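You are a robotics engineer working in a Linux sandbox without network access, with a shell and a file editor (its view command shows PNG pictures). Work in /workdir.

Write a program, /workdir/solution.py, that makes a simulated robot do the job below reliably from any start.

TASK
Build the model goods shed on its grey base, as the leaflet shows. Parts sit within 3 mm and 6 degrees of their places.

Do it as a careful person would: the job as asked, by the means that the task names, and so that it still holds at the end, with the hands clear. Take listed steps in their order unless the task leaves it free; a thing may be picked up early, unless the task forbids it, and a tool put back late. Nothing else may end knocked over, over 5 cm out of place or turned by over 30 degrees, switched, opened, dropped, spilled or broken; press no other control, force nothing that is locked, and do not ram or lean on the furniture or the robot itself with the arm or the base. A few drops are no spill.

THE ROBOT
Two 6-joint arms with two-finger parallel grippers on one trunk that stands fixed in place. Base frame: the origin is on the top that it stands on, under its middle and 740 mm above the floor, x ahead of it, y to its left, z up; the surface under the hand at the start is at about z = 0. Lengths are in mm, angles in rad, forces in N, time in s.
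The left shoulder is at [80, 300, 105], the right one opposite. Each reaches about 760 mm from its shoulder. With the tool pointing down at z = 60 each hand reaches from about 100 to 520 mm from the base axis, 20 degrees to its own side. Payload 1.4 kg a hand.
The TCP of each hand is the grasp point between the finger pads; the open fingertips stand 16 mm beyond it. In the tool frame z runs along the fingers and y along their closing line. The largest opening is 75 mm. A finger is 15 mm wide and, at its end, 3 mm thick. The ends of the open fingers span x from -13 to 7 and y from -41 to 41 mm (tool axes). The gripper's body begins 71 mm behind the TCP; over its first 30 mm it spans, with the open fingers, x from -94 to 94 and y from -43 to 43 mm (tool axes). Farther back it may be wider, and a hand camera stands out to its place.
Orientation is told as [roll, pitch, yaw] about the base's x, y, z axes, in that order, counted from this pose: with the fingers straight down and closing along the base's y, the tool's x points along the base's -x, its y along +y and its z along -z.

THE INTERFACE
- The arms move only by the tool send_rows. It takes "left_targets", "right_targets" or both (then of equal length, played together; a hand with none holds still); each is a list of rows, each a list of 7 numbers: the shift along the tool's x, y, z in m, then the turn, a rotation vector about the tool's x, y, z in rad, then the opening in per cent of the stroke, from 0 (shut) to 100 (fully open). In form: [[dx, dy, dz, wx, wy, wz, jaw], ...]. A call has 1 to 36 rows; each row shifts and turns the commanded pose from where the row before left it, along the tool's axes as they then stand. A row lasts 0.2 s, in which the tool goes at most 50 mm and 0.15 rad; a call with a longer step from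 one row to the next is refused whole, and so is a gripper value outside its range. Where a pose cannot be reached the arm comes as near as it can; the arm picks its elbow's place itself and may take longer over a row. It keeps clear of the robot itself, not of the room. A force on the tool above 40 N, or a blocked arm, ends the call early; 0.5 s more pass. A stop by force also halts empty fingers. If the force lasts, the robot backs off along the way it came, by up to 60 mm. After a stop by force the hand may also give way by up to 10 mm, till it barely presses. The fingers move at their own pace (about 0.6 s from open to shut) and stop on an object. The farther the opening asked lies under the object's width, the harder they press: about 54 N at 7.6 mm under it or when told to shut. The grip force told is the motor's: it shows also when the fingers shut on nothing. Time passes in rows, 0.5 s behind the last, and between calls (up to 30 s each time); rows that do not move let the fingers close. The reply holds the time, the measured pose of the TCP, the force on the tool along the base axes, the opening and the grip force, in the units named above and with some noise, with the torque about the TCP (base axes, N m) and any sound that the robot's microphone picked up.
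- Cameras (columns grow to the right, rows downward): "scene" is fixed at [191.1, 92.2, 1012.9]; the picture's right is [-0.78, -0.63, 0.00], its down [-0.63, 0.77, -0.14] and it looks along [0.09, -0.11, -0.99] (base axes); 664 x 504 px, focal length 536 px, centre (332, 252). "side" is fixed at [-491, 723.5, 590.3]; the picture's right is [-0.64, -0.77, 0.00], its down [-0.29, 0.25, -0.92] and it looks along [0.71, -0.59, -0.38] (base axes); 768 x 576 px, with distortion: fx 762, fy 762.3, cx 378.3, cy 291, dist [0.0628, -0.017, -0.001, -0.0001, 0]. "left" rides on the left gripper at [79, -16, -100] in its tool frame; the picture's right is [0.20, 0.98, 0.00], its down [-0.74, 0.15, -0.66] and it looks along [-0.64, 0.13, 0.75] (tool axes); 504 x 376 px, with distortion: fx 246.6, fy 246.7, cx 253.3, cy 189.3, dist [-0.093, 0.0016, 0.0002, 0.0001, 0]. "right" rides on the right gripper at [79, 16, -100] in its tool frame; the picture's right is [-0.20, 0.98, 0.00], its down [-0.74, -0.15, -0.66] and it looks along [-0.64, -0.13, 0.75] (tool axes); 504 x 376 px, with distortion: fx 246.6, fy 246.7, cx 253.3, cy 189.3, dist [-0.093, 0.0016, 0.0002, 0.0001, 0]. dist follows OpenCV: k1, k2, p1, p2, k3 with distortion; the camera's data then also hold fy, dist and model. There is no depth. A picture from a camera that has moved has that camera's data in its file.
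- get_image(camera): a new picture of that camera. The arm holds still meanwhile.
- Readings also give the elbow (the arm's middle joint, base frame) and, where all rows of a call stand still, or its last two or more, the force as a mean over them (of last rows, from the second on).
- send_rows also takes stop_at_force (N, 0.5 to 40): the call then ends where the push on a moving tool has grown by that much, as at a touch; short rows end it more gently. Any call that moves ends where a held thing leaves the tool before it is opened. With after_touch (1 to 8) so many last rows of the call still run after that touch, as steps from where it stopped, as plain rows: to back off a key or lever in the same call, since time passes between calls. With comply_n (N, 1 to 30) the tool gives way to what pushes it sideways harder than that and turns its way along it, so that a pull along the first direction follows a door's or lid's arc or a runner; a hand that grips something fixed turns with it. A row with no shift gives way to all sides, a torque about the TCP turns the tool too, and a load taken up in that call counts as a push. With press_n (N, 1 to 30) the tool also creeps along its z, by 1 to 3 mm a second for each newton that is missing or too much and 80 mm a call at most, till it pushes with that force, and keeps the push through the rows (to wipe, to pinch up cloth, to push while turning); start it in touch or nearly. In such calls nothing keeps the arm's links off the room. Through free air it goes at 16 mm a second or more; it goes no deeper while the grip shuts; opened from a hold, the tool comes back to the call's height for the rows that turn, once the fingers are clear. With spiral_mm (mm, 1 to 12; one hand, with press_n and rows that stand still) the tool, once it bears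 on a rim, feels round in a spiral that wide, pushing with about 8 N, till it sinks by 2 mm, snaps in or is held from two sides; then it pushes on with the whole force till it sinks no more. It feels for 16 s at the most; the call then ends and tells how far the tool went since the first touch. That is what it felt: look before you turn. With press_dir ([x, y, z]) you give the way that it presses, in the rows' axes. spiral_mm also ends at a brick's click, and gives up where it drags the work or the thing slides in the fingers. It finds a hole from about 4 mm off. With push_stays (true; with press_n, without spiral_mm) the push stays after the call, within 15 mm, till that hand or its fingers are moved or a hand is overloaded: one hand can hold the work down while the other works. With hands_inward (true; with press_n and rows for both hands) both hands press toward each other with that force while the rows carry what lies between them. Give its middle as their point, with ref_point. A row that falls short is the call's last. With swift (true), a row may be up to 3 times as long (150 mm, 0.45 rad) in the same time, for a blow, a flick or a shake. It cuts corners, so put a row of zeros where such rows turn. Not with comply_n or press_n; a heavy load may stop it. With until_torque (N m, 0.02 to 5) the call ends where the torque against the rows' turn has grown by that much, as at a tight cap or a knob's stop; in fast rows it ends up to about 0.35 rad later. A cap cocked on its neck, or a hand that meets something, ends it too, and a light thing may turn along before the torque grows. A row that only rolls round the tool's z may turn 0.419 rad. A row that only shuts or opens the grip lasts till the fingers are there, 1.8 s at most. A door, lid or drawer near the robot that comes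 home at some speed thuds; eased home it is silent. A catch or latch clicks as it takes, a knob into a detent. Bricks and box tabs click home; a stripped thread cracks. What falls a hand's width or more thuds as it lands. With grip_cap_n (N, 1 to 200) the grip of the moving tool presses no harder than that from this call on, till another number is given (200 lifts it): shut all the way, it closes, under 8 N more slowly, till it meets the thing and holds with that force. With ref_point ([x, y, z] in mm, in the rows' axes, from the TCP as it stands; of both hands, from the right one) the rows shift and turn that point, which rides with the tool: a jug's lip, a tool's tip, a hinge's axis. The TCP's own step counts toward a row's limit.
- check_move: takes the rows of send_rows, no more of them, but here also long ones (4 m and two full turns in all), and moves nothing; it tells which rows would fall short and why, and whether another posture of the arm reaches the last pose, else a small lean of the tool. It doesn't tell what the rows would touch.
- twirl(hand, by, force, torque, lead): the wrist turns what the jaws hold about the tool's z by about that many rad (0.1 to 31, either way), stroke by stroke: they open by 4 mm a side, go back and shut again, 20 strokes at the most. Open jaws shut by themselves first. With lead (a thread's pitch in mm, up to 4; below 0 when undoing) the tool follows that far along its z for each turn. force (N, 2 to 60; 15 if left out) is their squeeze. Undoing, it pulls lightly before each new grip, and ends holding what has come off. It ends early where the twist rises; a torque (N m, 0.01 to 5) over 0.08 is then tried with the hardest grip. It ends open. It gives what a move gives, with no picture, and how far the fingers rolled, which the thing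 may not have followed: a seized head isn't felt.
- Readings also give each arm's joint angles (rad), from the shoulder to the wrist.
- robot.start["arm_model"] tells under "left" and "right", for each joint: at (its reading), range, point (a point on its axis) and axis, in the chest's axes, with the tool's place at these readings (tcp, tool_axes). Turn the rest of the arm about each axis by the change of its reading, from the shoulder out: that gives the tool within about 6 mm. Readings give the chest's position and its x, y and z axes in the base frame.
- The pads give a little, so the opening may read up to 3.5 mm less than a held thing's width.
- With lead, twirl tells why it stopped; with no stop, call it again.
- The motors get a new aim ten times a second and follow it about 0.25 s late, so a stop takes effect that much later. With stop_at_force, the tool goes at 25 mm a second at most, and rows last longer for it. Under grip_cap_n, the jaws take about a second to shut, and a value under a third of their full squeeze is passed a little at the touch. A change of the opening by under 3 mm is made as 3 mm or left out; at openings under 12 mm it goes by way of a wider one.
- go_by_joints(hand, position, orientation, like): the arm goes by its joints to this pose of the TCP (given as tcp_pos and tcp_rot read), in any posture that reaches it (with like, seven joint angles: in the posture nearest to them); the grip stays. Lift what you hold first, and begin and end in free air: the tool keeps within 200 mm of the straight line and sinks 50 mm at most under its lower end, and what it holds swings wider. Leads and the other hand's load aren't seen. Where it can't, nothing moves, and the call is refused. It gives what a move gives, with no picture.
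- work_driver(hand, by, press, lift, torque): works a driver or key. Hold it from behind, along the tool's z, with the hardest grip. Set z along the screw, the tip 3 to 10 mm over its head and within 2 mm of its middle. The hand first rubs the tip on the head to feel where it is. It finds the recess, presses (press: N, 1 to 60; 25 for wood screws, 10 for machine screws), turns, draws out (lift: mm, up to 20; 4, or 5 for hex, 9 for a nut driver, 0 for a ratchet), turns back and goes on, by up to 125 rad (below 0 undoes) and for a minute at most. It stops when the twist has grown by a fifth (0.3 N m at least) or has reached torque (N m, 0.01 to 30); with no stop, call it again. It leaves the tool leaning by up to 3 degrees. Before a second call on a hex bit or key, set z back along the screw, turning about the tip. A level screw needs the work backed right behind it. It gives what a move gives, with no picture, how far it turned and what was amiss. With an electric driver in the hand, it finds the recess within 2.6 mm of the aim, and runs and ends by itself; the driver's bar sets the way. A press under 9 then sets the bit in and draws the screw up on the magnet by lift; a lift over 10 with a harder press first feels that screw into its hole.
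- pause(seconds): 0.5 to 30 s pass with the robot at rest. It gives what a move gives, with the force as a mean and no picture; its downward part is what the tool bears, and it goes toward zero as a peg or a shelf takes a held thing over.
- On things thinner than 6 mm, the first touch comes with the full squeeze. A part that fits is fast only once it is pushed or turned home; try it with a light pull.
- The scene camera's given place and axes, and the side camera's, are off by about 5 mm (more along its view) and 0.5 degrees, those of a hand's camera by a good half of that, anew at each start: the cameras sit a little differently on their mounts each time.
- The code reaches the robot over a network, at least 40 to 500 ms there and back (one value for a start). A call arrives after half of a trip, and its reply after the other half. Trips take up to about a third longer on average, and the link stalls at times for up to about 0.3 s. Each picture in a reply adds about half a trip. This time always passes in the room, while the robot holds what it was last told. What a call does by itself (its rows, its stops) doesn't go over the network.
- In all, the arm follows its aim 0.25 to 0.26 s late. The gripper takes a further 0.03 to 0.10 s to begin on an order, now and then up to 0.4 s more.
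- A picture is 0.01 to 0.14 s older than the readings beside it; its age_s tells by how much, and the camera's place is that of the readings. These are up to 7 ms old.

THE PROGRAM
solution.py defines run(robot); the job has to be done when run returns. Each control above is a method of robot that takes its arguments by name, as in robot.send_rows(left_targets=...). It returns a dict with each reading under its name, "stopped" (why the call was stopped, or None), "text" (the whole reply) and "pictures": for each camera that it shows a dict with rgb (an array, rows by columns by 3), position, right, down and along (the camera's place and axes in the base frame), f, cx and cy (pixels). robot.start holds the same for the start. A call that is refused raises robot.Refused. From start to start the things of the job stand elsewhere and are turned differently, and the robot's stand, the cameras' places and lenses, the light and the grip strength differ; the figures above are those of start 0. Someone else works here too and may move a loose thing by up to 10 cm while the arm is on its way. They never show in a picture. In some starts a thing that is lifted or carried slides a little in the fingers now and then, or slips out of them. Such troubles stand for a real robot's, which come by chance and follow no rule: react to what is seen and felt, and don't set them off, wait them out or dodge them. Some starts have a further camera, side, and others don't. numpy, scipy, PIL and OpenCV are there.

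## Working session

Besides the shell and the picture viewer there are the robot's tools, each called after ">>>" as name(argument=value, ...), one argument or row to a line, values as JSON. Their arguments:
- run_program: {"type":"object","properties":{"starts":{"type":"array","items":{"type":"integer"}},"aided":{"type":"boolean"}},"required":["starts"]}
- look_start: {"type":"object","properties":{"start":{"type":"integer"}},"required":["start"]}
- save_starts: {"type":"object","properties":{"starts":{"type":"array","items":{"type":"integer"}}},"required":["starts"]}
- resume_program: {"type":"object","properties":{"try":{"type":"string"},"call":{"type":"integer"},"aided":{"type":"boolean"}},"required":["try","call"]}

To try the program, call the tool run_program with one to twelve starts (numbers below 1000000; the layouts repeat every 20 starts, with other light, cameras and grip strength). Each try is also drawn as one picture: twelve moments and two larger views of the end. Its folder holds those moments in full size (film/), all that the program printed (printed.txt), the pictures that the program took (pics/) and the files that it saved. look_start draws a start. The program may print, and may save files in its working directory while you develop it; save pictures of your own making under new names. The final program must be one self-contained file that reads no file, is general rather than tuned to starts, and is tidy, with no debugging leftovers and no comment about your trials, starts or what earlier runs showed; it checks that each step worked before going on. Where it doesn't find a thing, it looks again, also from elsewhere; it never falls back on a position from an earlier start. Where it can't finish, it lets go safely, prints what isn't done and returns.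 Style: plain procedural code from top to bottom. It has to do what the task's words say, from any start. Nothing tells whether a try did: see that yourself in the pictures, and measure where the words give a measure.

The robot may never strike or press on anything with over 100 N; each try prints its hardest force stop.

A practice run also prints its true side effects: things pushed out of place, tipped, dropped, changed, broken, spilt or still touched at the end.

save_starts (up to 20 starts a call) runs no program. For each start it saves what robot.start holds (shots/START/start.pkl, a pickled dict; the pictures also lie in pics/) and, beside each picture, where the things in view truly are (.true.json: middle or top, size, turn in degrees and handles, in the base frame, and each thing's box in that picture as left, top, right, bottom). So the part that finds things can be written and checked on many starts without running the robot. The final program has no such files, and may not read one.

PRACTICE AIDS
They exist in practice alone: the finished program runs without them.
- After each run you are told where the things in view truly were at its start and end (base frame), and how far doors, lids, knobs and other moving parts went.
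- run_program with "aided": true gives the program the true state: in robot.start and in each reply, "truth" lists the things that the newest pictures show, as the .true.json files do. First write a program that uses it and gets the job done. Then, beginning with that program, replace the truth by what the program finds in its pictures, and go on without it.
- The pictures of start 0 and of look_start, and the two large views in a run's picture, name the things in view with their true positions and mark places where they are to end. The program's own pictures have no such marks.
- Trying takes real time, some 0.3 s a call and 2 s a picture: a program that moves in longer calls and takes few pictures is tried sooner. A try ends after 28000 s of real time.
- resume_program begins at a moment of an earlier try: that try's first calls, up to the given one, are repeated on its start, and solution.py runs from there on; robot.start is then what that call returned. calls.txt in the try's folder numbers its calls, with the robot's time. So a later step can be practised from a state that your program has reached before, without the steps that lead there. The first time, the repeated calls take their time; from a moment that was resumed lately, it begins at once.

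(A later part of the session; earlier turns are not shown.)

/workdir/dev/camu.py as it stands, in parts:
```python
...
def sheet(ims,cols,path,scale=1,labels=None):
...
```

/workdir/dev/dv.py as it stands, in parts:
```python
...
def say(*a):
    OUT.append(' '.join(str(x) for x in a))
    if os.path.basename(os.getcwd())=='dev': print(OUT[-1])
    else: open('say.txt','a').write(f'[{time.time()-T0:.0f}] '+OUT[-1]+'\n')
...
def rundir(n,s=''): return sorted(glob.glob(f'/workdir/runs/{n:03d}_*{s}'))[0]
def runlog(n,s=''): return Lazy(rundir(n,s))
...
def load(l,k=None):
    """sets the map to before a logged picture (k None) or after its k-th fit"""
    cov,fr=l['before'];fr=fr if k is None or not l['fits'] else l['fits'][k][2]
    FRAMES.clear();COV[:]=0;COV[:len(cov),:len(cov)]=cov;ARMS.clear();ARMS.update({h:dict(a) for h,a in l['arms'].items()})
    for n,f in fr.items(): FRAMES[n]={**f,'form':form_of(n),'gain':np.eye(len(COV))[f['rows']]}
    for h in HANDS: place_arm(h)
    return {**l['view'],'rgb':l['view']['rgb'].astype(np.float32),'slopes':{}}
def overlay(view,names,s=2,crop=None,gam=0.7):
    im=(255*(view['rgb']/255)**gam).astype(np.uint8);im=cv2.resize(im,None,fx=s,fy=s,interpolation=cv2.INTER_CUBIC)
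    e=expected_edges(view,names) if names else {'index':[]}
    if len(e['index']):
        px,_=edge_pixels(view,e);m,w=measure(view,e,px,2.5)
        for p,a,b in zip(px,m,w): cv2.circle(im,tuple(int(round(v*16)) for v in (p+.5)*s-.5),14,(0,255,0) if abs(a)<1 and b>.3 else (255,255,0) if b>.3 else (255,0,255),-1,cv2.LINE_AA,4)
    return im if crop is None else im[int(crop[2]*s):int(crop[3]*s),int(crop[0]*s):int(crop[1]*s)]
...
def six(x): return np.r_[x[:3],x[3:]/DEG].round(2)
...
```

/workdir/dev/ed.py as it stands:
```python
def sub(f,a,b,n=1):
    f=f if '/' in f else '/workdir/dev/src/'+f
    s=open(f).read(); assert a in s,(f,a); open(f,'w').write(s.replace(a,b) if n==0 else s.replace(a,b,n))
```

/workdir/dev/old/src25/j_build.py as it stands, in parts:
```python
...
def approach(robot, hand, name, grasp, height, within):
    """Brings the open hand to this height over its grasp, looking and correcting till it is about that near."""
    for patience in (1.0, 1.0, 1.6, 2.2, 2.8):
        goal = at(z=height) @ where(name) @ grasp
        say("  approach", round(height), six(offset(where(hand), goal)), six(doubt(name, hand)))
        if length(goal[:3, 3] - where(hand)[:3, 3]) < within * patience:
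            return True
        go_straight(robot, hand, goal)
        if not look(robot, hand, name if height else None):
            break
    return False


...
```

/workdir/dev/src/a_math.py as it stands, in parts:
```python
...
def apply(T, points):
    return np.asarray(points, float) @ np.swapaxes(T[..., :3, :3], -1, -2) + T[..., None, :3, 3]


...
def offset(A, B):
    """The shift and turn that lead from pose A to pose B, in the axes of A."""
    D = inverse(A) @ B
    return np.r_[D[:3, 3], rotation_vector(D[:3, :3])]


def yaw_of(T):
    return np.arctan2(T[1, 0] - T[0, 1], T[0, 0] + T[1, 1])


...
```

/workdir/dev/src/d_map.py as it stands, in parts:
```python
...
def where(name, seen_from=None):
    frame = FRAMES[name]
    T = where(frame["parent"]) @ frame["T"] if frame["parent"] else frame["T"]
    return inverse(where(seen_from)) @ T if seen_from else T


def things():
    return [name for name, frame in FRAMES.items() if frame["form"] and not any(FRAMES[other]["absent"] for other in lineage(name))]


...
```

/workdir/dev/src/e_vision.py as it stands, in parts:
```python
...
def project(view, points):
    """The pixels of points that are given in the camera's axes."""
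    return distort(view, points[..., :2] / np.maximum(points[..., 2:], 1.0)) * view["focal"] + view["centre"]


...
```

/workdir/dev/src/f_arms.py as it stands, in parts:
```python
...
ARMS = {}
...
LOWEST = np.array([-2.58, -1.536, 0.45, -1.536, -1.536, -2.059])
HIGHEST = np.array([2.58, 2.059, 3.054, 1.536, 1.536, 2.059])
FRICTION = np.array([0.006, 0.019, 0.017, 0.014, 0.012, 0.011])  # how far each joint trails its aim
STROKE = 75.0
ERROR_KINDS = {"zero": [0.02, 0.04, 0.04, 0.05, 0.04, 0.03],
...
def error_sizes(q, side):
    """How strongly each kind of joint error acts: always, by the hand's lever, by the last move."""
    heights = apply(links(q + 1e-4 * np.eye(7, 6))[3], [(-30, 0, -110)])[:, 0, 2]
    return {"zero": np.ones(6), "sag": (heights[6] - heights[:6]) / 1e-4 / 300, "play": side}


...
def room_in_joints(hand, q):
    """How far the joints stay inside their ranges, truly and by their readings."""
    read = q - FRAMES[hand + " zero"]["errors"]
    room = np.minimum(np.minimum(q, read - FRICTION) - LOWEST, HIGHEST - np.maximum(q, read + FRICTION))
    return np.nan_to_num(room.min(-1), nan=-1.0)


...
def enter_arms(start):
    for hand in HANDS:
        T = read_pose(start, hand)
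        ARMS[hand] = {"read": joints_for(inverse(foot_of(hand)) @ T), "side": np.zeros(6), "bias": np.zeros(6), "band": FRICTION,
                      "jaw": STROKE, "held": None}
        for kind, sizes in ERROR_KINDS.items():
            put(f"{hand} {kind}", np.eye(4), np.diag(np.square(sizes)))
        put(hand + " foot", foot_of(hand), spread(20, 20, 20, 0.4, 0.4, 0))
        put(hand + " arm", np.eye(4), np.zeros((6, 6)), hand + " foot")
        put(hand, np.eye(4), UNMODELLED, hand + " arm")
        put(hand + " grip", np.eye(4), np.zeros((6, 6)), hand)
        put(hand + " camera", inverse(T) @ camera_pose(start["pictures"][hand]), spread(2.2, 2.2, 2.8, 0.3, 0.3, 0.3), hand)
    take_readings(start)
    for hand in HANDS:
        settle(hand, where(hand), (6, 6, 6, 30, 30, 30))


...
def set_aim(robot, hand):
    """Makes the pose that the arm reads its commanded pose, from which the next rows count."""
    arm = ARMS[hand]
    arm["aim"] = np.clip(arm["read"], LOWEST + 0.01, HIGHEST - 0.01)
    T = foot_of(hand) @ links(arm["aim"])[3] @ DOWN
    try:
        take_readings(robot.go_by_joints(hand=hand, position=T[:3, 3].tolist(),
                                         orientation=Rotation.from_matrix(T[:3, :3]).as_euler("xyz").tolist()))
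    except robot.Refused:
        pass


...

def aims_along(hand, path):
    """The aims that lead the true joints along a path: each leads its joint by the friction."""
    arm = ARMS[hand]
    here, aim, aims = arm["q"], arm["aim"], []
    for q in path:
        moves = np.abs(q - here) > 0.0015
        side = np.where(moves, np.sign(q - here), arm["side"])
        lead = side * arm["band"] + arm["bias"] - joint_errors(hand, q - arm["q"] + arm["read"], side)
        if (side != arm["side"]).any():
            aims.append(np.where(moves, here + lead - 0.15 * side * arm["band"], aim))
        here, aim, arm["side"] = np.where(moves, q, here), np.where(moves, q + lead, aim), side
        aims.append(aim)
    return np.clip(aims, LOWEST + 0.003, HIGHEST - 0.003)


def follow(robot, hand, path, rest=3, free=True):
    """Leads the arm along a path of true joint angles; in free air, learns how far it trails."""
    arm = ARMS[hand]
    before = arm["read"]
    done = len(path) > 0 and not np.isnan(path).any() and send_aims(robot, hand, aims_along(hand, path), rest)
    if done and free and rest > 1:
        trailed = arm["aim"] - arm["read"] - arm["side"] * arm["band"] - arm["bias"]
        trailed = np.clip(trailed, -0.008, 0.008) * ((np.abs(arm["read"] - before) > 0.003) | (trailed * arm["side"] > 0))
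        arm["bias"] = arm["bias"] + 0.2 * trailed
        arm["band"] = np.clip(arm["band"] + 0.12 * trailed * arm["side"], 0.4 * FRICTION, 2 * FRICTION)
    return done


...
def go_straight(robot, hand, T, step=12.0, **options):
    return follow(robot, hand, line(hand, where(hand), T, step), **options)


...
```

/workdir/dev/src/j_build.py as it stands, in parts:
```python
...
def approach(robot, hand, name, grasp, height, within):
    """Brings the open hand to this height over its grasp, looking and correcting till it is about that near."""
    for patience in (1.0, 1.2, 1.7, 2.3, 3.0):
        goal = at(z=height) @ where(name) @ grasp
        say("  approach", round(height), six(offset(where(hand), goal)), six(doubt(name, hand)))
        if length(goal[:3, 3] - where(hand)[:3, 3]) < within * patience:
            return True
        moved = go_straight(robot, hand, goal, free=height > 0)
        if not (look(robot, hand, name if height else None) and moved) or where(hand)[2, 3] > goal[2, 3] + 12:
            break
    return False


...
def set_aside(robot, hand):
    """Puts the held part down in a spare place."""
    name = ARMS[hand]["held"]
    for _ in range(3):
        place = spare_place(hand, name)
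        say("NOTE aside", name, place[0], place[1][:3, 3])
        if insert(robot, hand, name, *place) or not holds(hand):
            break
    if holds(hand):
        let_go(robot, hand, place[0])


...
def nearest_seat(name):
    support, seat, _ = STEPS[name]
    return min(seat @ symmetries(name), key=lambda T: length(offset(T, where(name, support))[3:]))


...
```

View /workdir/v/a.png

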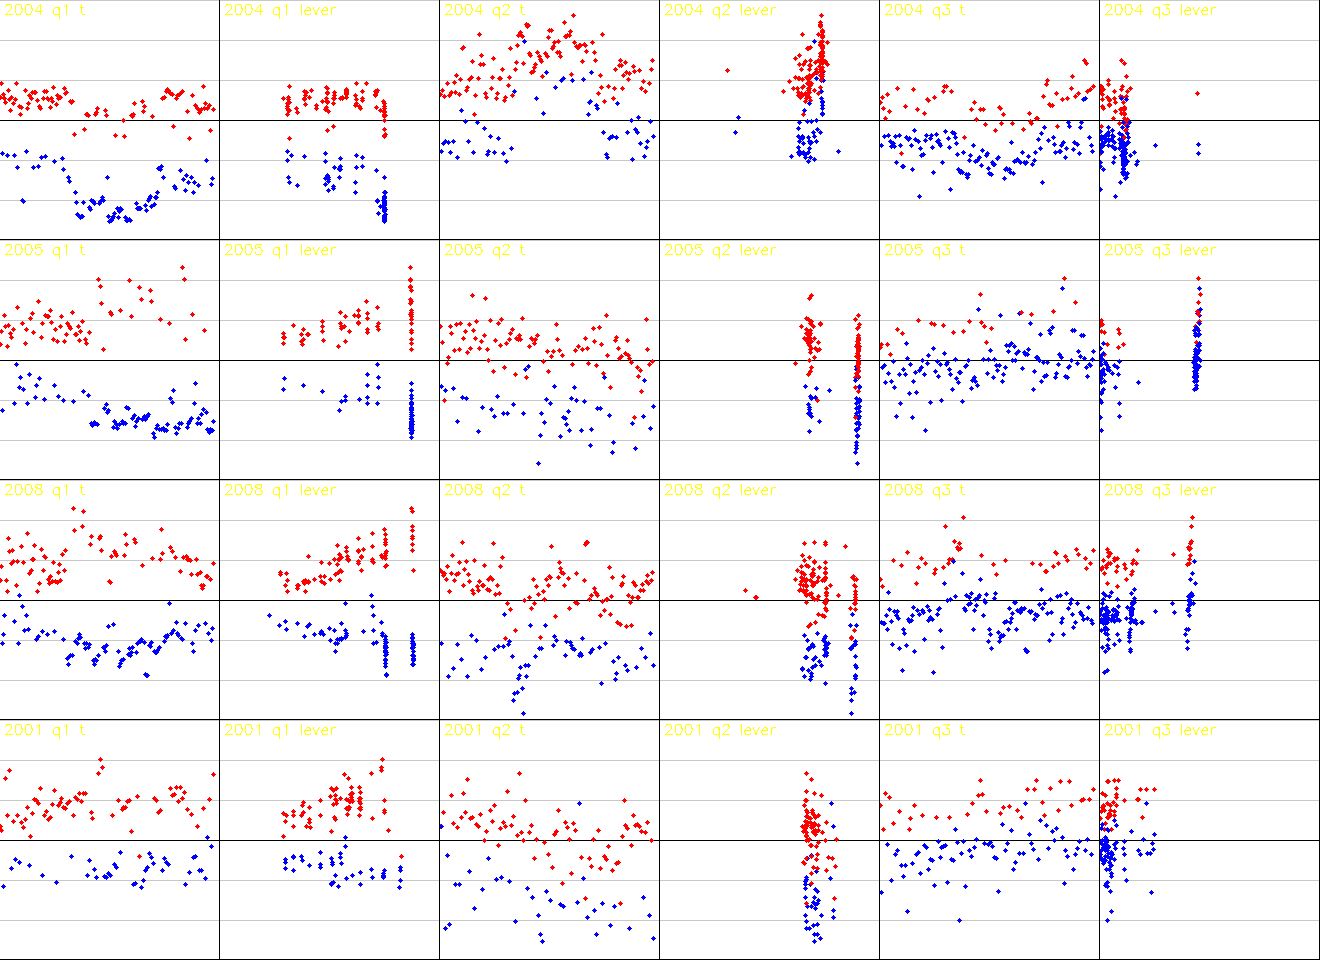

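```bash
cd /workdir/dev; cat > t17.py <<'E'
from dv import *
D=pickle.load(open('trail.pkl','rb'));np.set_printoptions(precision=1)
for j in range(6):
  X=[];Y=[];G=[];g=0;per=[]
  for st,R0 in D.items():
    for h in (0,1):
        R=R0[(R0[:,1]==h)];moved=np.r_[True,np.abs(np.diff(R[:,3+j]))>.004];R=R[moved&(R[:,2]==0)&(R[:,15+j]!=0)];q,tr,sd=R[:,3:9],R[:,9+j]*1000,R[:,15+j]
        lever=np.array([error_sizes(x,0)['sag'] for x in q]);lv=np.abs(lever[:,j if 0<j<5 else 1])
        seg=g+np.arange(len(R))//12;g=seg.max()+1
        X.append(np.c_[sd,sd*lv,lv]);Y.append(tr);G.append(seg);per.append(np.full(len(R),len(per)))
  X,Y,G,per=map(np.concatenate,(X,Y,G,per));A=np.c_[X,np.eye(g)[G]];w=np.ones(len(Y))
  for _ in range(8): c=np.linalg.lstsq(A*w[:,None],Y*w,rcond=None)[0];r=Y-A@c;w=1/np.sqrt(1+(r/5)**2)
  b=X[:,:2]@c[:2];sc=[1+(r*b)[per==p].sum()/(b*b)[per==p].sum() for p in np.unique(per)]
  print(j,len(Y),'band a,b; sag',c[:3],'lever',np.percentile(X[:,2],[5,50,95]).round(2),'res',np.percentile(np.abs(r),[50,90]),'offs',c[3:].mean().round(1),c[3:].std().round(1),'scale',np.std(sc).round(2))
E
python t17.py
```

```text
0 637 band a,b; sag [ 7.2 -2.6 -3.1] lever [0.6 1.1 1.8] res [2.2 6.8] offs 3.1 6.5 scale 0.31
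1 866 band a,b; sag [ 3.9 12.8 -1.7] lever [0.6 1.1 1.8] res [2.8 8.9] offs 0.0 6.4 scale 0.07
2 1009 band a,b; sag [16.1 -2.1  1.1] lever [0.8 0.9 1.1] res [ 3.8 15.1] offs -6.0 10.3 scale 0.14
3 997 band a,b; sag [ 9.5 14.9  0.1] lever [0.  0.  0.3] res [ 3.1 11.2] offs 1.3 6.4 scale 0.1
4 532 band a,b; sag [ 8.9 34.3  7.7] lever [0.  0.  0.1] res [2.  5.9] offs 0.4 3.0 scale 0.13
5 641 band a,b; sag [ 9.4 -0.7  1.2] lever [0.6 1.1 1.8] res [2.1 6.2] offs -1.0 3.2 scale 0.1
```

```bash
cd /workdir/dev; cat > e1.py <<'E'
from ed import sub
sub('f_arms.py','FRICTION = np.array([0.006, 0.019, 0.017, 0.014, 0.012, 0.011])  # how far each joint trails its aim\n',
'''FRICTION = np.array([0.005, 0.004, 0.014, 0.0095, 0.009, 0.009])  # how far each joint trails its aim
LOADED_FRICTION = np.array([0, 0.0128, 0, 0.013, 0.02, 0])  # and how much farther for each 300 mm of the hand's lever
''')
sub('f_arms.py','''    read = q - FRAMES[hand + " zero"]["errors"]
    room = np.minimum(np.minimum(q, read - FRICTION) - LOWEST, HIGHEST - np.maximum(q, read + FRICTION))''','''    read, lead = q - FRAMES[hand + " zero"]["errors"], FRICTION + 0.004
    room = np.minimum(np.minimum(q, read - lead) - LOWEST, HIGHEST - np.maximum(q, read + lead))''')
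sub('f_arms.py','''def aims_along(hand, path):''','''def friction(hand, q):
    return ARMS[hand]["band"] + LOADED_FRICTION * np.abs(error_sizes(q, 0)["sag"])


def aims_along(hand, path):''')
sub('f_arms.py','''        side = np.where(moves, np.sign(q - here), arm["side"])
        lead = side * arm["band"] + arm["bias"]''','''        side, band = np.where(moves, np.sign(q - here), arm["side"]), friction(hand, q)
        lead = side * band + arm["bias"]''')
sub('f_arms.py','0.15 * side * arm["band"], aim','0.15 * side * band, aim')
sub('f_arms.py','''        trailed = arm["aim"] - arm["read"] - arm["side"] * arm["band"] - arm["bias"]
        trailed = np.clip(trailed, -0.008, 0.008) * ((np.abs(arm["read"] - before) > 0.003) | (trailed * arm["side"] > 0))
        arm["bias"] = arm["bias"] + 0.2 * trailed
        arm["band"] = np.clip(arm["band"] + 0.12 * trailed * arm["side"], 0.4 * FRICTION, 2 * FRICTION)
''','''        trailed = np.clip(arm["aim"] - arm["read"] - arm["side"] * friction(hand, arm["q"]) - arm["bias"], -0.008, 0.008)
        stuck = np.abs(arm["read"] - before) < 0.003
        arm["bias"] = arm["bias"] + np.where(stuck, 0.5 * (trailed * arm["side"] > 0), 0.2) * trailed
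        arm["band"] = np.clip(arm["band"] + 0.08 * ~stuck * trailed * arm["side"], FRICTION - 0.003, FRICTION + 0.005)
''')
sub('f_arms.py','''    arm["aim"] = np.clip(arm["read"], LOWEST + 0.01, HIGHEST - 0.01)
''','''    arm.update(aim=np.clip(arm["read"], LOWEST + 0.01, HIGHEST - 0.01), bias=np.zeros(6))
''')
sub('f_arms.py','"side": np.zeros(6), "bias": np.zeros(6), "band": FRICTION,\n                      "jaw": STROKE, "held": None}','"side": np.zeros(6), "band": FRICTION, "jaw": STROKE, "held": None}')
sub('g_plan.py','''    for _ in range(3):
        path = None''','''    for _ in range(3):
        set_aim(robot, hand)
        path = None''')
sub('j_build.py','go_straight(robot, hand, goal, free=height > 0)','go_straight(robot, hand, goal)')
E
PYTHONPATH=. python e1.py; grep -n "set_aim" src/*; grep -n -B3 -A6 '^\[612\] spot partition' ../runs/028_start2000/say.txt | cut -c1-330 | head -12
```

```text
src/f_arms.py:138:def set_aim(robot, hand):
src/f_arms.py:165:            set_aim(robot, hand)
src/g_plan.py:112:        set_aim(robot, hand)
src/h_look.py:245:        set_aim(robot, hand)
598-[612]   fit 68 {'partition': (76, 0.16)} 0.0s
599-[612]   fit 68 {'partition': (70, 0.23)} 0.0s
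600-[612]   share partition 0.23
601:[612] spot partition -> False 0.1s
602-[612] take right partition -> False 2.7s
603-[612]   seated? partition False [-77.46 286.91 -13.32  -0.1   -0.07  80.01] [0.33 0.35 0.2  0.15 0.14 0.15]
604-[612] viewpoint -> left 0.2s
605-[612] route right -> True 0.0s
606-[619] pass_through right -> True 7.2s
607-[619] route left -> True 0.0s
```

```bash
cd /workdir/dev; cat > e1.py <<'E'
from ed import sub
sub('f_arms.py','''    arm.update(aim=np.clip(arm["read"], LOWEST + 0.01, HIGHEST - 0.01), bias=np.zeros(6))
''','''    arm["aim"] = np.clip(arm["read"], LOWEST + 0.01, HIGHEST - 0.01)
''')
sub('f_arms.py','"side": np.zeros(6), "band": FRICTION, "jaw": STROKE, "held": None}','"side": np.zeros(6), "bias": np.zeros(6), "band": FRICTION,\n                      "jaw": STROKE, "held": None}')
E
PYTHONPATH=. python e1.py; cat > t14.py <<'E'
from dv import *
L=runlog(28,'2000');ims=[]
for i,k in ((68,0),(71,0)):
    v=load(L[i],k);print(L[i]['hand'],{n:(int(c),round(float(s),2)) for n,(c,s) in L[i]['fits'][0][1].items() if c});ims.append(overlay(v,[x for x in things() if 'finger' not in x and x not in('mat','leaflet')],1.6,(60,440,0,260)))
    ims.append(overlay(v,[],1.6,(60,440,0,260)))
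sheet(ims,2,'/workdir/v/a.png',1,list(range(6)))
E
python t14.py
```

```text
right {'wall rack': (96, 1.0), 'window 1': (24, 1.0), 'window 2': (24, 0.79), 'partition': (65, 0.35), 'gable 1': (135, 0.65), 'gable 2': (88, 0.65)}
right {'wall rack': (98, 1.0), 'window 1': (12, 1.0), 'window 2': (23, 0.87), 'partition': (68, 0.37), 'gable 1': (118, 0.7), 'gable 2': (94, 0.8)}
```

View /workdir/v/a.png

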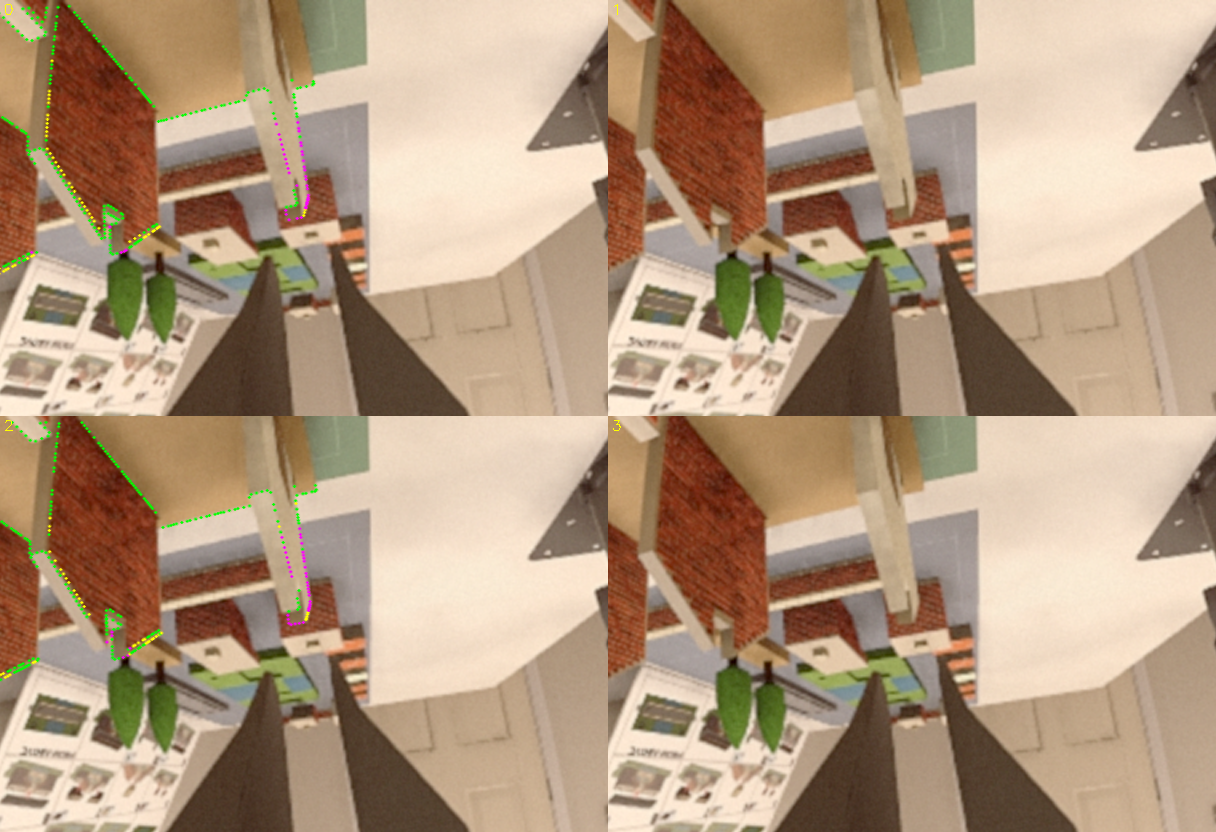

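```bash
cd /workdir/runs; F='grep -e lowered -e seen -e STEP -e NOTE -e grip\ \\['; sed -n '/CHECKPOINT 8 /,/NOTE aside/p' 028_start2002/say.txt | eval $F | cut -c1-135 | head -26; echo;  sed -n '/CHECKPOINT 9 /,/NOTE aside/p' 028_start2002/say.txt | eval $F | cut -c1-135 | head -20
```

```text
[853] STEP gable 2 left 0.92 tilt 20 [ 0.  0. 66.] 5.5 1.0 base [58.  0. 18.] 0
[886]   grip [-1.32 -0.01  1.17  0.    0.07  0.  ] [0.87 0.15 0.73 0.3  0.28 0.4 ]
[903]   seen True [-4.84  1.93 93.44 -0.36  0.75 -0.9 ] [0.42 0.21 0.37] grip [-1.57  0.02  1.17 -0.02  0.02  0.17]
[914]   seen True [ 1.77  2.81 60.87  0.11 -0.94 -0.32] [0.32 0.16 0.35] grip [-1.51  0.02  1.02 -0.02  0.02  0.16]
[924]   lowered, by readings [-0.75  1.66 61.28 -0.12  1.17  0.07] [0. 0.]
[927]   seen True [-1.08  1.49 61.99 -0.17  1.31  0.13] [0.42 0.16 0.37] grip [-1.48  0.02  1.04 -0.   -0.02  0.14]
[940]   seen True [ 2.9   1.91 65.76  0.16  0.08  0.26] [0.59 0.17 0.39] grip [-1.48  0.02  0.95  0.01 -0.05  0.14]
[947]   lowered, by readings [ 2.37 -0.37 61.83 -0.47  0.65  0.33] [ 0.43 -0.59]
[950]   seen True [ 2.41 -0.1  61.67 -0.38  0.69  0.26] [0.62 0.16 0.38] grip [-1.47  0.02  0.89  0.03 -0.12  0.13]
[966]   seen True [ 1.91 -0.79 66.19 -0.16 -0.06  0.11] [0.71 0.17 0.37] grip [-1.43  0.02  0.81  0.04 -0.18  0.13]
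[974]   lowered, by readings [ 0.3  -0.47 61.56 -0.39  0.71  0.08] [-0.53 -0.55]
[977]   seen True [ 0.13 -1.14 61.67 -0.38  0.75 -0.01] [0.71 0.16 0.37] grip [-1.4   0.02  0.78  0.06 -0.21  0.13]
[989]   seen True [ 0.57 -0.14 64.96  0.08 -0.2  -0.17] [0.77 0.17 0.38] grip [-1.38  0.01  0.73  0.08 -0.22  0.13]
[996]   lowered, by readings [-0.68 -0.22 62.04 -0.34  1.    0.11] [-0.59 -0.1 ]
[999]   seen True [-1.3  -0.74 61.88 -0.36  1.07  0.08] [0.78 0.17 0.37] grip [-1.38  0.01  0.69  0.07 -0.21  0.14]
[1010]   seen True [ 1.9   0.26 63.01  0.11 -0.63  0.16] [0.36 0.16 0.38] grip [-1.32  0.01  0.73  0.08 -0.2   0.14]
[1016]   lowered, by readings [-0.21  0.38 62.06 -0.4   1.    0.28] [-0.07  0.45]
[1019]   seen True [ 0.05  0.17 61.82 -0.4   1.02  0.19] [0.45 0.16 0.38] grip [-1.32  0.01  0.75  0.08 -0.19  0.14]
[1030]   seen True [ 1.75  2.2  65.2   0.19 -0.08  0.08] [0.61 0.17 0.39] grip [-1.34  0.    0.71  0.09 -0.22  0.16]
[1036]   lowered, by readings [ 1.8  -0.51 61.9  -0.43  0.67  0.17] [0.41 0.23]
[1038]   seen True [ 1.18  0.63 61.65 -0.41  0.76  0.07] [0.64 0.16 0.38] grip [-1.35  0.    0.76  0.09 -0.26  0.16]
[1049]   seen True [-0.11 -0.34 66.23 -0.08 -0.28  0.07] [0.39 0.16 0.37] grip [-1.34 -0.    0.7   0.08 -0.19  0.17]
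[1055]   lowered, by readings [-0.53 -0.4  62.11 -0.54  1.11  0.05] [-0.61 -0.02]
[1058]   seen True [-0.91 -0.66 61.77 -0.53  1.1   0.04] [0.47 0.16 0.36] grip [-1.37  0.    0.74  0.07 -0.15  0.17]
[1068]   seen True [ 0.65  0.65 66.25  0.06  0.08  0.03] [0.38 0.16 0.36] grip [-1.33  0.    0.71  0.05 -0.09  0.16]
[1074]   lowered, by readings [ 1.29  0.43 61.79 -0.35  0.98 -0.03] [0.15 0.24]

[1342] STEP plain right 0.56 tilt 30 [ 4.    0.   59.93] 5.5 0.76 base [-44.  40.  18.] 0
[1380]   grip [-0.68  0.   -2.4   0.   -0.14  0.  ] [0.62 0.15 0.54 0.3  0.24 0.4 ]
[1389]   seen True [-0.73  1.64 87.17 -0.01  0.34  0.05] [0.46 0.2  0.34] grip [-1.29  0.03 -2.12  0.02 -0.25 -0.02]
[1393]   seen True [-1.24  0.37 64.95 -0.22  0.25  0.07] [0.4  0.17 0.37] grip [-1.39  0.03 -2.04  0.01 -0.34 -0.03]
[1396]   lowered, by readings [ 1.72  1.98 61.83  0.64 -1.36  0.19] [0. 0.]
[1398]   seen True [ 2.37  1.98 62.34  0.72 -1.49  0.21] [0.55 0.21 0.4 ] grip [-1.36  0.03 -2.02  0.   -0.38 -0.04]
[1405]   seen True [-1.7  -1.09 64.57 -0.12 -0.1   0.08] [0.62 0.17 0.45] grip [-1.3   0.03 -1.99  0.02 -0.47 -0.04]
[1409]   lowered, by readings [ 3.47  2.12 60.92  0.59 -1.19  0.4 ] [-0.95 -0.79]
[1410]   seen True [ 3.42  2.02 61.64  0.54 -1.28  0.36] [0.69 0.21 0.44] grip [-1.27  0.03 -2.06  0.03 -0.46 -0.05]
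[1417]   seen True [-4.23 -1.67 64.8   0.03 -0.04  0.36] [0.47 0.17 0.47] grip [-1.33  0.03 -2.07  0.07 -0.62 -0.07]
[1423]   lowered, by readings [ 3.47 -0.99 61.43  0.12 -1.49 -0.42] [-2.32 -1.6 ]
[1425]   seen True [ 4.41 -0.69 62.01  0.18 -1.71 -0.52] [0.58 0.19 0.48] grip [-1.3   0.03 -2.15  0.07 -0.65 -0.08]
[1435]   seen True [-1.66 -0.77 67.17  0.25 -0.26  0.23] [0.53 0.17 0.49] grip [-1.2   0.04 -2.18  0.07 -0.66 -0.09]
[1441]   lowered, by readings [ 2.52 -1.4  60.94  0.17 -1.04 -0.35] [-2.5  -1.33]
[1444]   seen True [ 2.79 -1.   61.64  0.16 -1.05 -0.39] [0.65 0.21 0.48] grip [-1.17  0.03 -2.28  0.09 -0.67 -0.07]
[1453]   seen True [-2.15 -1.56 65.48  0.1   0.1   0.12] [0.68 0.17 0.51] grip [-1.14  0.03 -2.32  0.1  -0.7  -0.05]
[1458]   lowered, by readings [ 0.37 -0.87 61.55  0.45 -1.42  0.08] [-2.5  -0.93]
[1461]   seen True [ 0.87 -1.39 61.86  0.48 -1.39  0.38] [0.75 0.19 0.5 ] grip [-1.11  0.04 -2.47  0.1  -0.7  -0.06]
[1469]   seen True [-2.8  -2.23 64.19 -0.07  0.21 -0.04] [0.52 0.16 0.52] grip [-1.13  0.05 -2.52  0.1  -0.73 -0.06]
[1472]   lowered, by readings [ 3.25 -0.97 61.23  0.15 -1.31 -0.39] [-2.5  -0.37]
```

```bash
cd /workdir/dev; cat >> dv.py <<'E'
def pics(n,st,t0,t1):
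    import re
    return sorted({int(m[2]) for l in open(rundir(n,st)+'/say.txt') if (m:=re.match(r'\[(\d+)\]   fit (\d+)',l)) and t0<=int(m[1])<=t1})
E
cat > t14.py <<'E'
from dv import *
L=runlog(28,'2002');ims=[];P=pics(28,'2002',900,1020);print(P)
for i in (P[0],P[-2],P[-1]):
    v=load(L[i],-1);print(i,[ (n,apply(where(n,'base'),[(0,0,74.5)])[0].round(1),round(yaw_of(where(n,'base'))/DEG%90,1)) for n in('post 5','post 6')],six(offset(nearest_seat('gable 2'),where('gable 2','base'))))
    p=project(v,apply(where('base',v['camera']),[(58,0,78)]))[0].astype(int);c=(max(p[0]-70,0),max(p[0]-70,0)+140,max(p[1]-100,0),max(p[1]-100,0)+190)
    ims+=[overlay(v,[],3,c,.55),overlay(v,['post 5','post 6','gable 2'],3,c,.55)]
sheet(ims[::2]+ims[1::2],3,'/workdir/v/a.png',1,list(range(6)))
E
python t14.py
```

```text
[91, 92, 93, 94, 95, 96, 97, 98, 99, 100, 101]
91 [('post 5', array([ 58.2, -39.9,  79.7]), np.float64(90.0)), ('post 6', array([58. , 40.1, 79.4]), np.float64(89.5))] [-4.84  1.93 93.44 -0.36  0.75 -0.9 ]
100 [('post 5', array([ 58.1, -39.9,  79.7]), np.float64(0.1)), ('post 6', array([57.9, 40.2, 79.5]), np.float64(89.6))] [ 1.9   0.26 63.01  0.11 -0.63  0.16]
101 [('post 5', array([ 58.1, -39.9,  79.7]), np.float64(0.1)), ('post 6', array([57.9, 40.2, 79.5]), np.float64(89.6))] [ 0.05  0.17 61.82 -0.4   1.02  0.19]
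```

View /workdir/v/a.png

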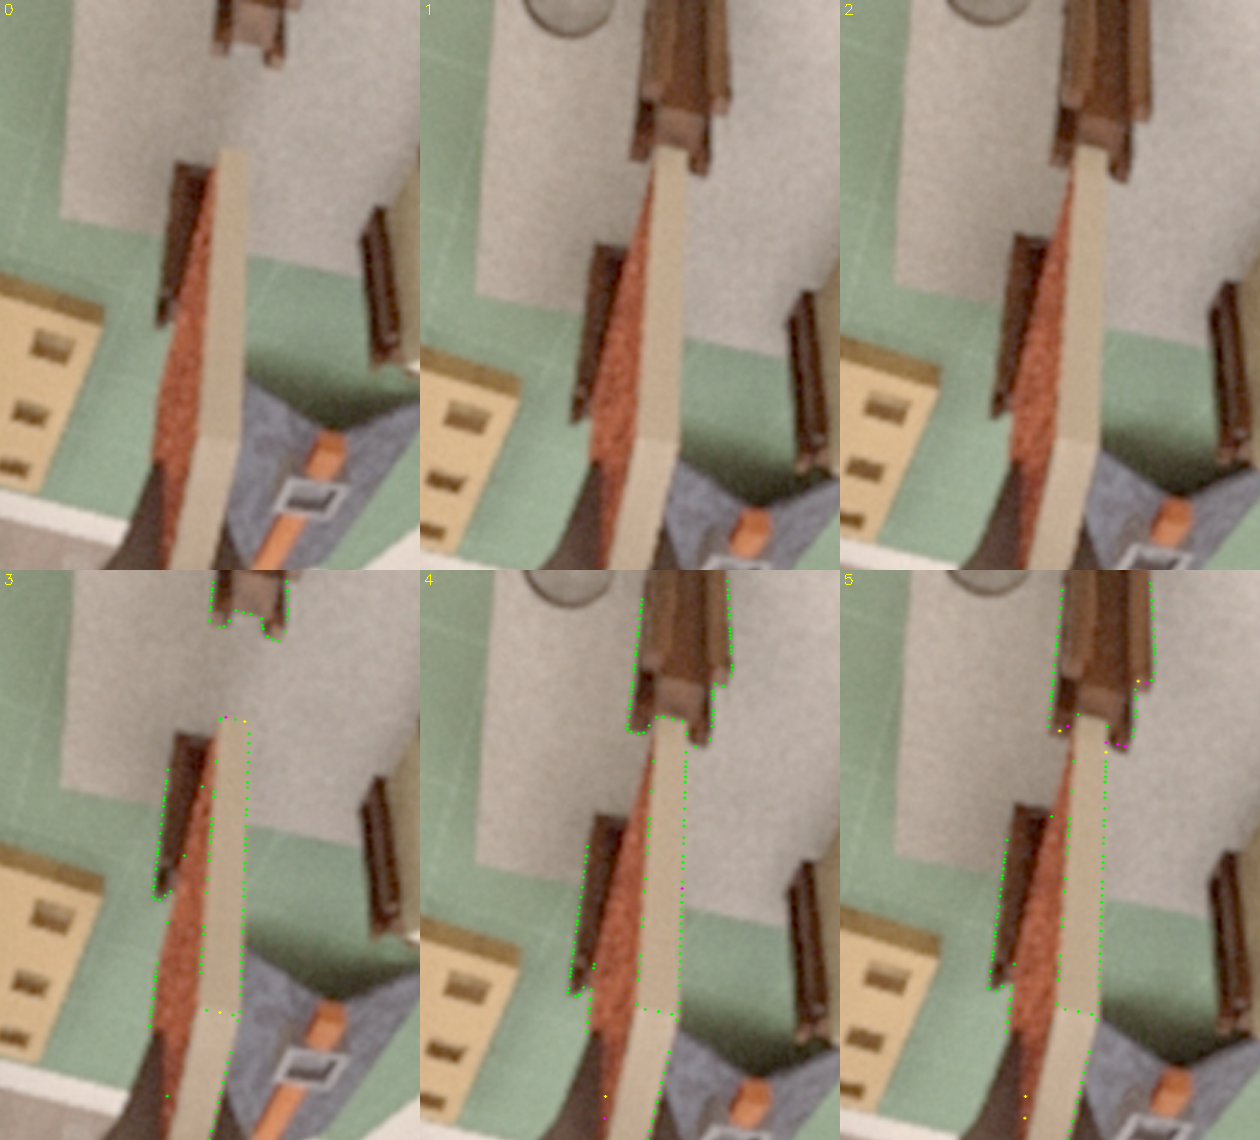

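```bash
cd /workdir/runs; G() { grep -e lowered -e seen -e STEP -e NOTE | awk '/seen/{h=$0} /lowered/{match(h,/\[[^]]*\] \[/); printf "%s hover%s -> ", $1, substr(h,RSTART+15,21); getline; match($0,/True \[/); print substr($0,RSTART+5,40); h=$0} /STEP|NOTE/{print substr($0,1,110)}'; }; sed -n '/CHECKPOINT 17 /,/CHECKPOINT 18/p' 028_start2003/say.txt | grep -e lowered -e seen -e STEP -e NOTE -e seated | sed 's/ grip .*//; s/, by readings//' | grep -v lowered| cut -c1-100 | awk 'NR<16 || NR>30' | head -28; echo;  sed -n '/CHECKPOINT 13 /,$p' 028_start2006/say.txt | grep -v -e ' fit ' -e route -e pass_through.*True -e viewpoint -e plan_move -e spot -e 'grip shares' -e judged -e lowered| sed 's/array//g' | cut -c1-150 | head -42
```

```text
[1324] STEP barrel right 0.34 tilt 50 [-4.43  5.28 27.79] 21.4 0.75 base [ 85.  -36.   12.2] 0
[1369]   seen True [ 1.56  0.65 32.59  0.68 -0.67 -0.27] [0.44 0.65 0.29]
[1373]   seen True [ 3.36 -0.94 24.68  0.29 -0.83 -0.01] [0.41 0.63 0.29]
[1377]   seen True [ 3.33 -0.89 24.34  0.32 -0.85  0.  ] [0.41 0.64 0.28]
[1383]   seen True [ 1.13 -1.29 24.54 -0.51 -0.75  0.01] [0.41 0.64 0.29]
[1387]   seen True [ 0.6  -1.44 24.46 -0.65 -0.55  0.14] [0.39 0.62 0.28]
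[1392]   seen True [ 0.52 -1.29 24.2  -0.62 -0.59  0.15] [0.4  0.64 0.3 ]
[1396]   seen True [ 0.41 -1.17 24.06 -0.53 -0.58  0.17] [0.4  0.62 0.29]
[1403]   seen True [ 0.25 -1.03 23.81 -0.51 -0.53  0.16] [0.41 0.63 0.31]
[1409]   seen True [ 0.1  -0.85 23.82 -0.49 -0.57  0.2 ] [0.4  0.61 0.28]
[1417]   seen True [-0.   -0.69 23.66 -0.48 -0.6   0.2 ] [0.39 0.6  0.31]
[1425]   seen True [-0.04 -0.57 23.47 -0.49 -0.6   0.11] [0.38 0.58 0.3 ]
[1432]   seen True [-0.13 -0.62 23.27 -0.49 -0.7   0.14] [0.39 0.59 0.32]
[1438]   seen True [-0.62 -0.66 23.15 -0.52 -0.68  0.03] [0.38 0.57 0.29]
[1445]   seen True [-1.25 -0.62 22.03 -0.27 -0.58 -0.17] [0.39 0.59 0.29]
[1538] NOTE aside barrel None [ 472.37 -202.76    0.  ]
[1538] NOTE aside barrel None [154.56  56.42   0.  ]
[1539] NOTE aside barrel None [ 491.6  -197.34    0.  ]
[1549]   seated? barrel False [-1.78 -1.14 28.83 -0.72 -0.85 -0.07] [1.12 1.22 1.33 1.51 1.39 1.3 ]
[1623] STEP barrel right 0.15 tilt 0 [-10.81   3.93  22.  ] 21.4 0.7 None [380.6  -48.84  10.7 ] 90
[1661]   seen True [-36.7   15.01   1.48   0.11   0.08  -0.08] [0.76 1.46 1.64]
[1666]   seen True [-16.49   8.82  -0.51   0.53   0.38   0.81] [0.76 1.45 1.64]
[1671]   seen True [-1.33  1.76 -1.21  0.19  0.26  0.42] [0.77 1.47 1.68]
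[1681]   seated? barrel True [ 42.99 202.93  -2.5   31.09  86.75  -0.75] [0.7  0.38 0.44 0.62 0.6  2
[1683] STEP barrel right 0.28 tilt -42 [-8.83  3.21 27.79] 21.4 0.69 base [ 85.  -36.   12.2] 0
[1710]   seated? barrel False [ 43.38 203.05  -1.13  32.02  86.26  -0.  ] [0.35 0.21 0.14 0.37 0.48 
[1716] STEP barrel right 0.32 tilt -41 [-8.83  3.21 27.79] 21.4 0.69 base [ 85.  -36.   12.2] 0
[1754]   seen True [-0.77 -1.81 33.6  -0.44  0.09  0.21] [0.53 0.33 0.27]

[1568] CHECKPOINT 13 clock 1130.1
[1569] STEP beam left 0.0 tilt 40 [-76.68   0.    17.84] 10 0.51 base [-10.   0.  98.] 0
[1572]   approach 25 [-1.8  -3.6  -1.37  0.49 -0.47 -0.02] [0.64 0.29 0.54 0.27 0.2  0.2 ]
[1574]   approach 25 [-2.1  -2.7  -1.1   0.24 -0.53  0.04] [0.65 0.26 0.5  0.28 0.2  0.18]
[1574]   approach 0 [13.96 -2.76 18.38  0.24 -0.53  0.04] [0.65 0.26 0.5  0.28 0.2  0.18]
[1577]   approach 0 [ 0.37 -0.79  0.02  0.01 -0.08  0.02] [0.46 0.27 0.4  0.22 0.15 0.17]
[1581]   opening 9.0 10
[1581]   grip [ 0.9  -0.    0.18 -0.   -0.04  0.  ] [0.35 0.15 0.53 0.3  0.25 0.4 ]
[1584] take left beam -> True 15.8s
[1584]   carry beam [ 97. 323. 132. 140.] -1
[1594]   seen True [-1.24 -0.35 39.72  0.05  0.37 -0.13] [0.5  0.5  0.59] grip [ 0.89  0.    0.15 -0.01 -0.05 -0.02]
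[1599]   seen True [-1.63 -0.59 17.09  0.12  0.12  0.08] [0.53 0.5  0.55] grip [ 0.58 -0.02 -0.26  0.   -0.12 -0.03]
[1607]   seen True [ 1.14  0.46  7.81  0.   -1.04 -0.16] [0.57 0.47 0.59] grip [ 0.55  0.   -0.35 -0.02 -0.13 -0.04]
[1616]   seen True [-2.61  0.47 13.2  -0.04  0.4   0.54] [0.67 0.48 0.73] grip [ 0.51 -0.01 -0.37 -0.02 -0.14 -0.06]
[1623]   seen True [ 1.23 -0.2   7.08  0.3  -0.32 -0.09] [0.7  0.45 0.72] grip [ 0.5  -0.01 -0.44 -0.03 -0.19 -0.1 ]
[1633]   seen True [ 4.52 -0.49  8.54 -0.05 -1.97 -0.61] [0.73 0.45 0.75] grip [ 0.49 -0.02 -0.39 -0.01 -0.16 -0.1 ]
[1645]   seen True [-1.98 -0.73 16.97 -0.09 -0.13  0.23] [0.79 0.45 0.87] grip [ 0.43 -0.03 -0.51 -0.01 -0.18 -0.11]
[1652]   seen True [ 3.57  2.45 14.32  1.08 -1.77 -0.32] [0.8  0.45 0.88] grip [ 0.41 -0.04 -0.43 -0.   -0.17 -0.12]
[1662]   seen True [-3.82 -1.9  14.65 -0.11  0.39 -0.05] [0.86 0.46 0.99] grip [ 0.38 -0.04 -0.44  0.   -0.18 -0.13]
[1669]   seen True [-1.76 -0.75  5.65  0.07 -0.39 -0.12] [0.86 0.46 0.99] grip [ 0.38 -0.04 -0.44  0.   -0.18 -0.13]
[1678]   seen True [ 1.38  0.73  4.58  0.3  -1.21 -0.07] [0.87 0.46 0.93] grip [ 0.35 -0.03 -0.36  0.01 -0.09 -0.1 ]
[1692]   seen True [ 1.73  0.72  4.69  0.48 -1.26 -0.09] [0.88 0.46 0.92] grip [ 0.3  -0.03 -0.33  0.02 -0.03 -0.07]
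[1692] TAPS beam 4
[1692] insert left beam base -> True 108.1s
[1711]   share beam 0.41
[1711]   seated? beam False [ 1.8   0.92  5.07  0.67 -1.27  0.1 ] [1.35 1.13 1.57 1.27 1.4  1.26]
[1725]   share beam 0.78
[1725] inspect beam -> True 14.2s
[1725] locate beam -> True 14.2s
[1725] STEP beam right 0.67 tilt 9 [27.65 -0.   16.86] 10 0.68 base [-10.   0.  98.] 0
[1732]   share beam 0.55
[1732]   approach 27 [ 1.25 -4.99  1.06 -0.61  1.41 -0.2 ] [0.6  0.31 0.95 0.9  0.65 0.25]
[1735]   approach 27 [ 1.64 -5.35 -0.49  0.18 -0.06  0.11] [0.58 0.31 0.94 0.89 0.64 0.24]
[1738]   approach 27 [ 1.9  -5.03  0.54  0.13  0.01  0.25] [0.54 0.3  0.92 0.85 0.6  0.23]
[1738]   approach 0 [ 5.52 -4.58 27.53  0.13  0.01  0.25] [0.54 0.3  0.92 0.85 0.6  0.23]
[1741]   approach 0 [ 2.63 -3.69 -0.78  0.16 -0.42  0.43] [0.5  0.29 0.88 0.8  0.54 0.21]
[1744]   approach 0 [ 3.51 -3.85 -1.02  0.26 -0.19  0.54] [0.48 0.28 0.84 0.77 0.51 0.21]
[1746]   approach 0 [ 3.52 -3.95 -0.83  0.24 -0.21  0.54] [0.46 0.27 0.82 0.74 0.49 0.2 ]
[1749]   approach 0 [ 3.53 -3.85 -0.58  0.18 -0.21  0.66] [0.44 0.26 0.8  0.71 0.46 0.2 ]
[1752]   opening 24.8 10
[1755] take right beam -> False 29.8s
[1755]   seated? beam False [-2.98 -0.65  4.03  1.1  -2.21 -0.12] [0.34 0.24 0.69 0.69 0.43 0.14]
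```

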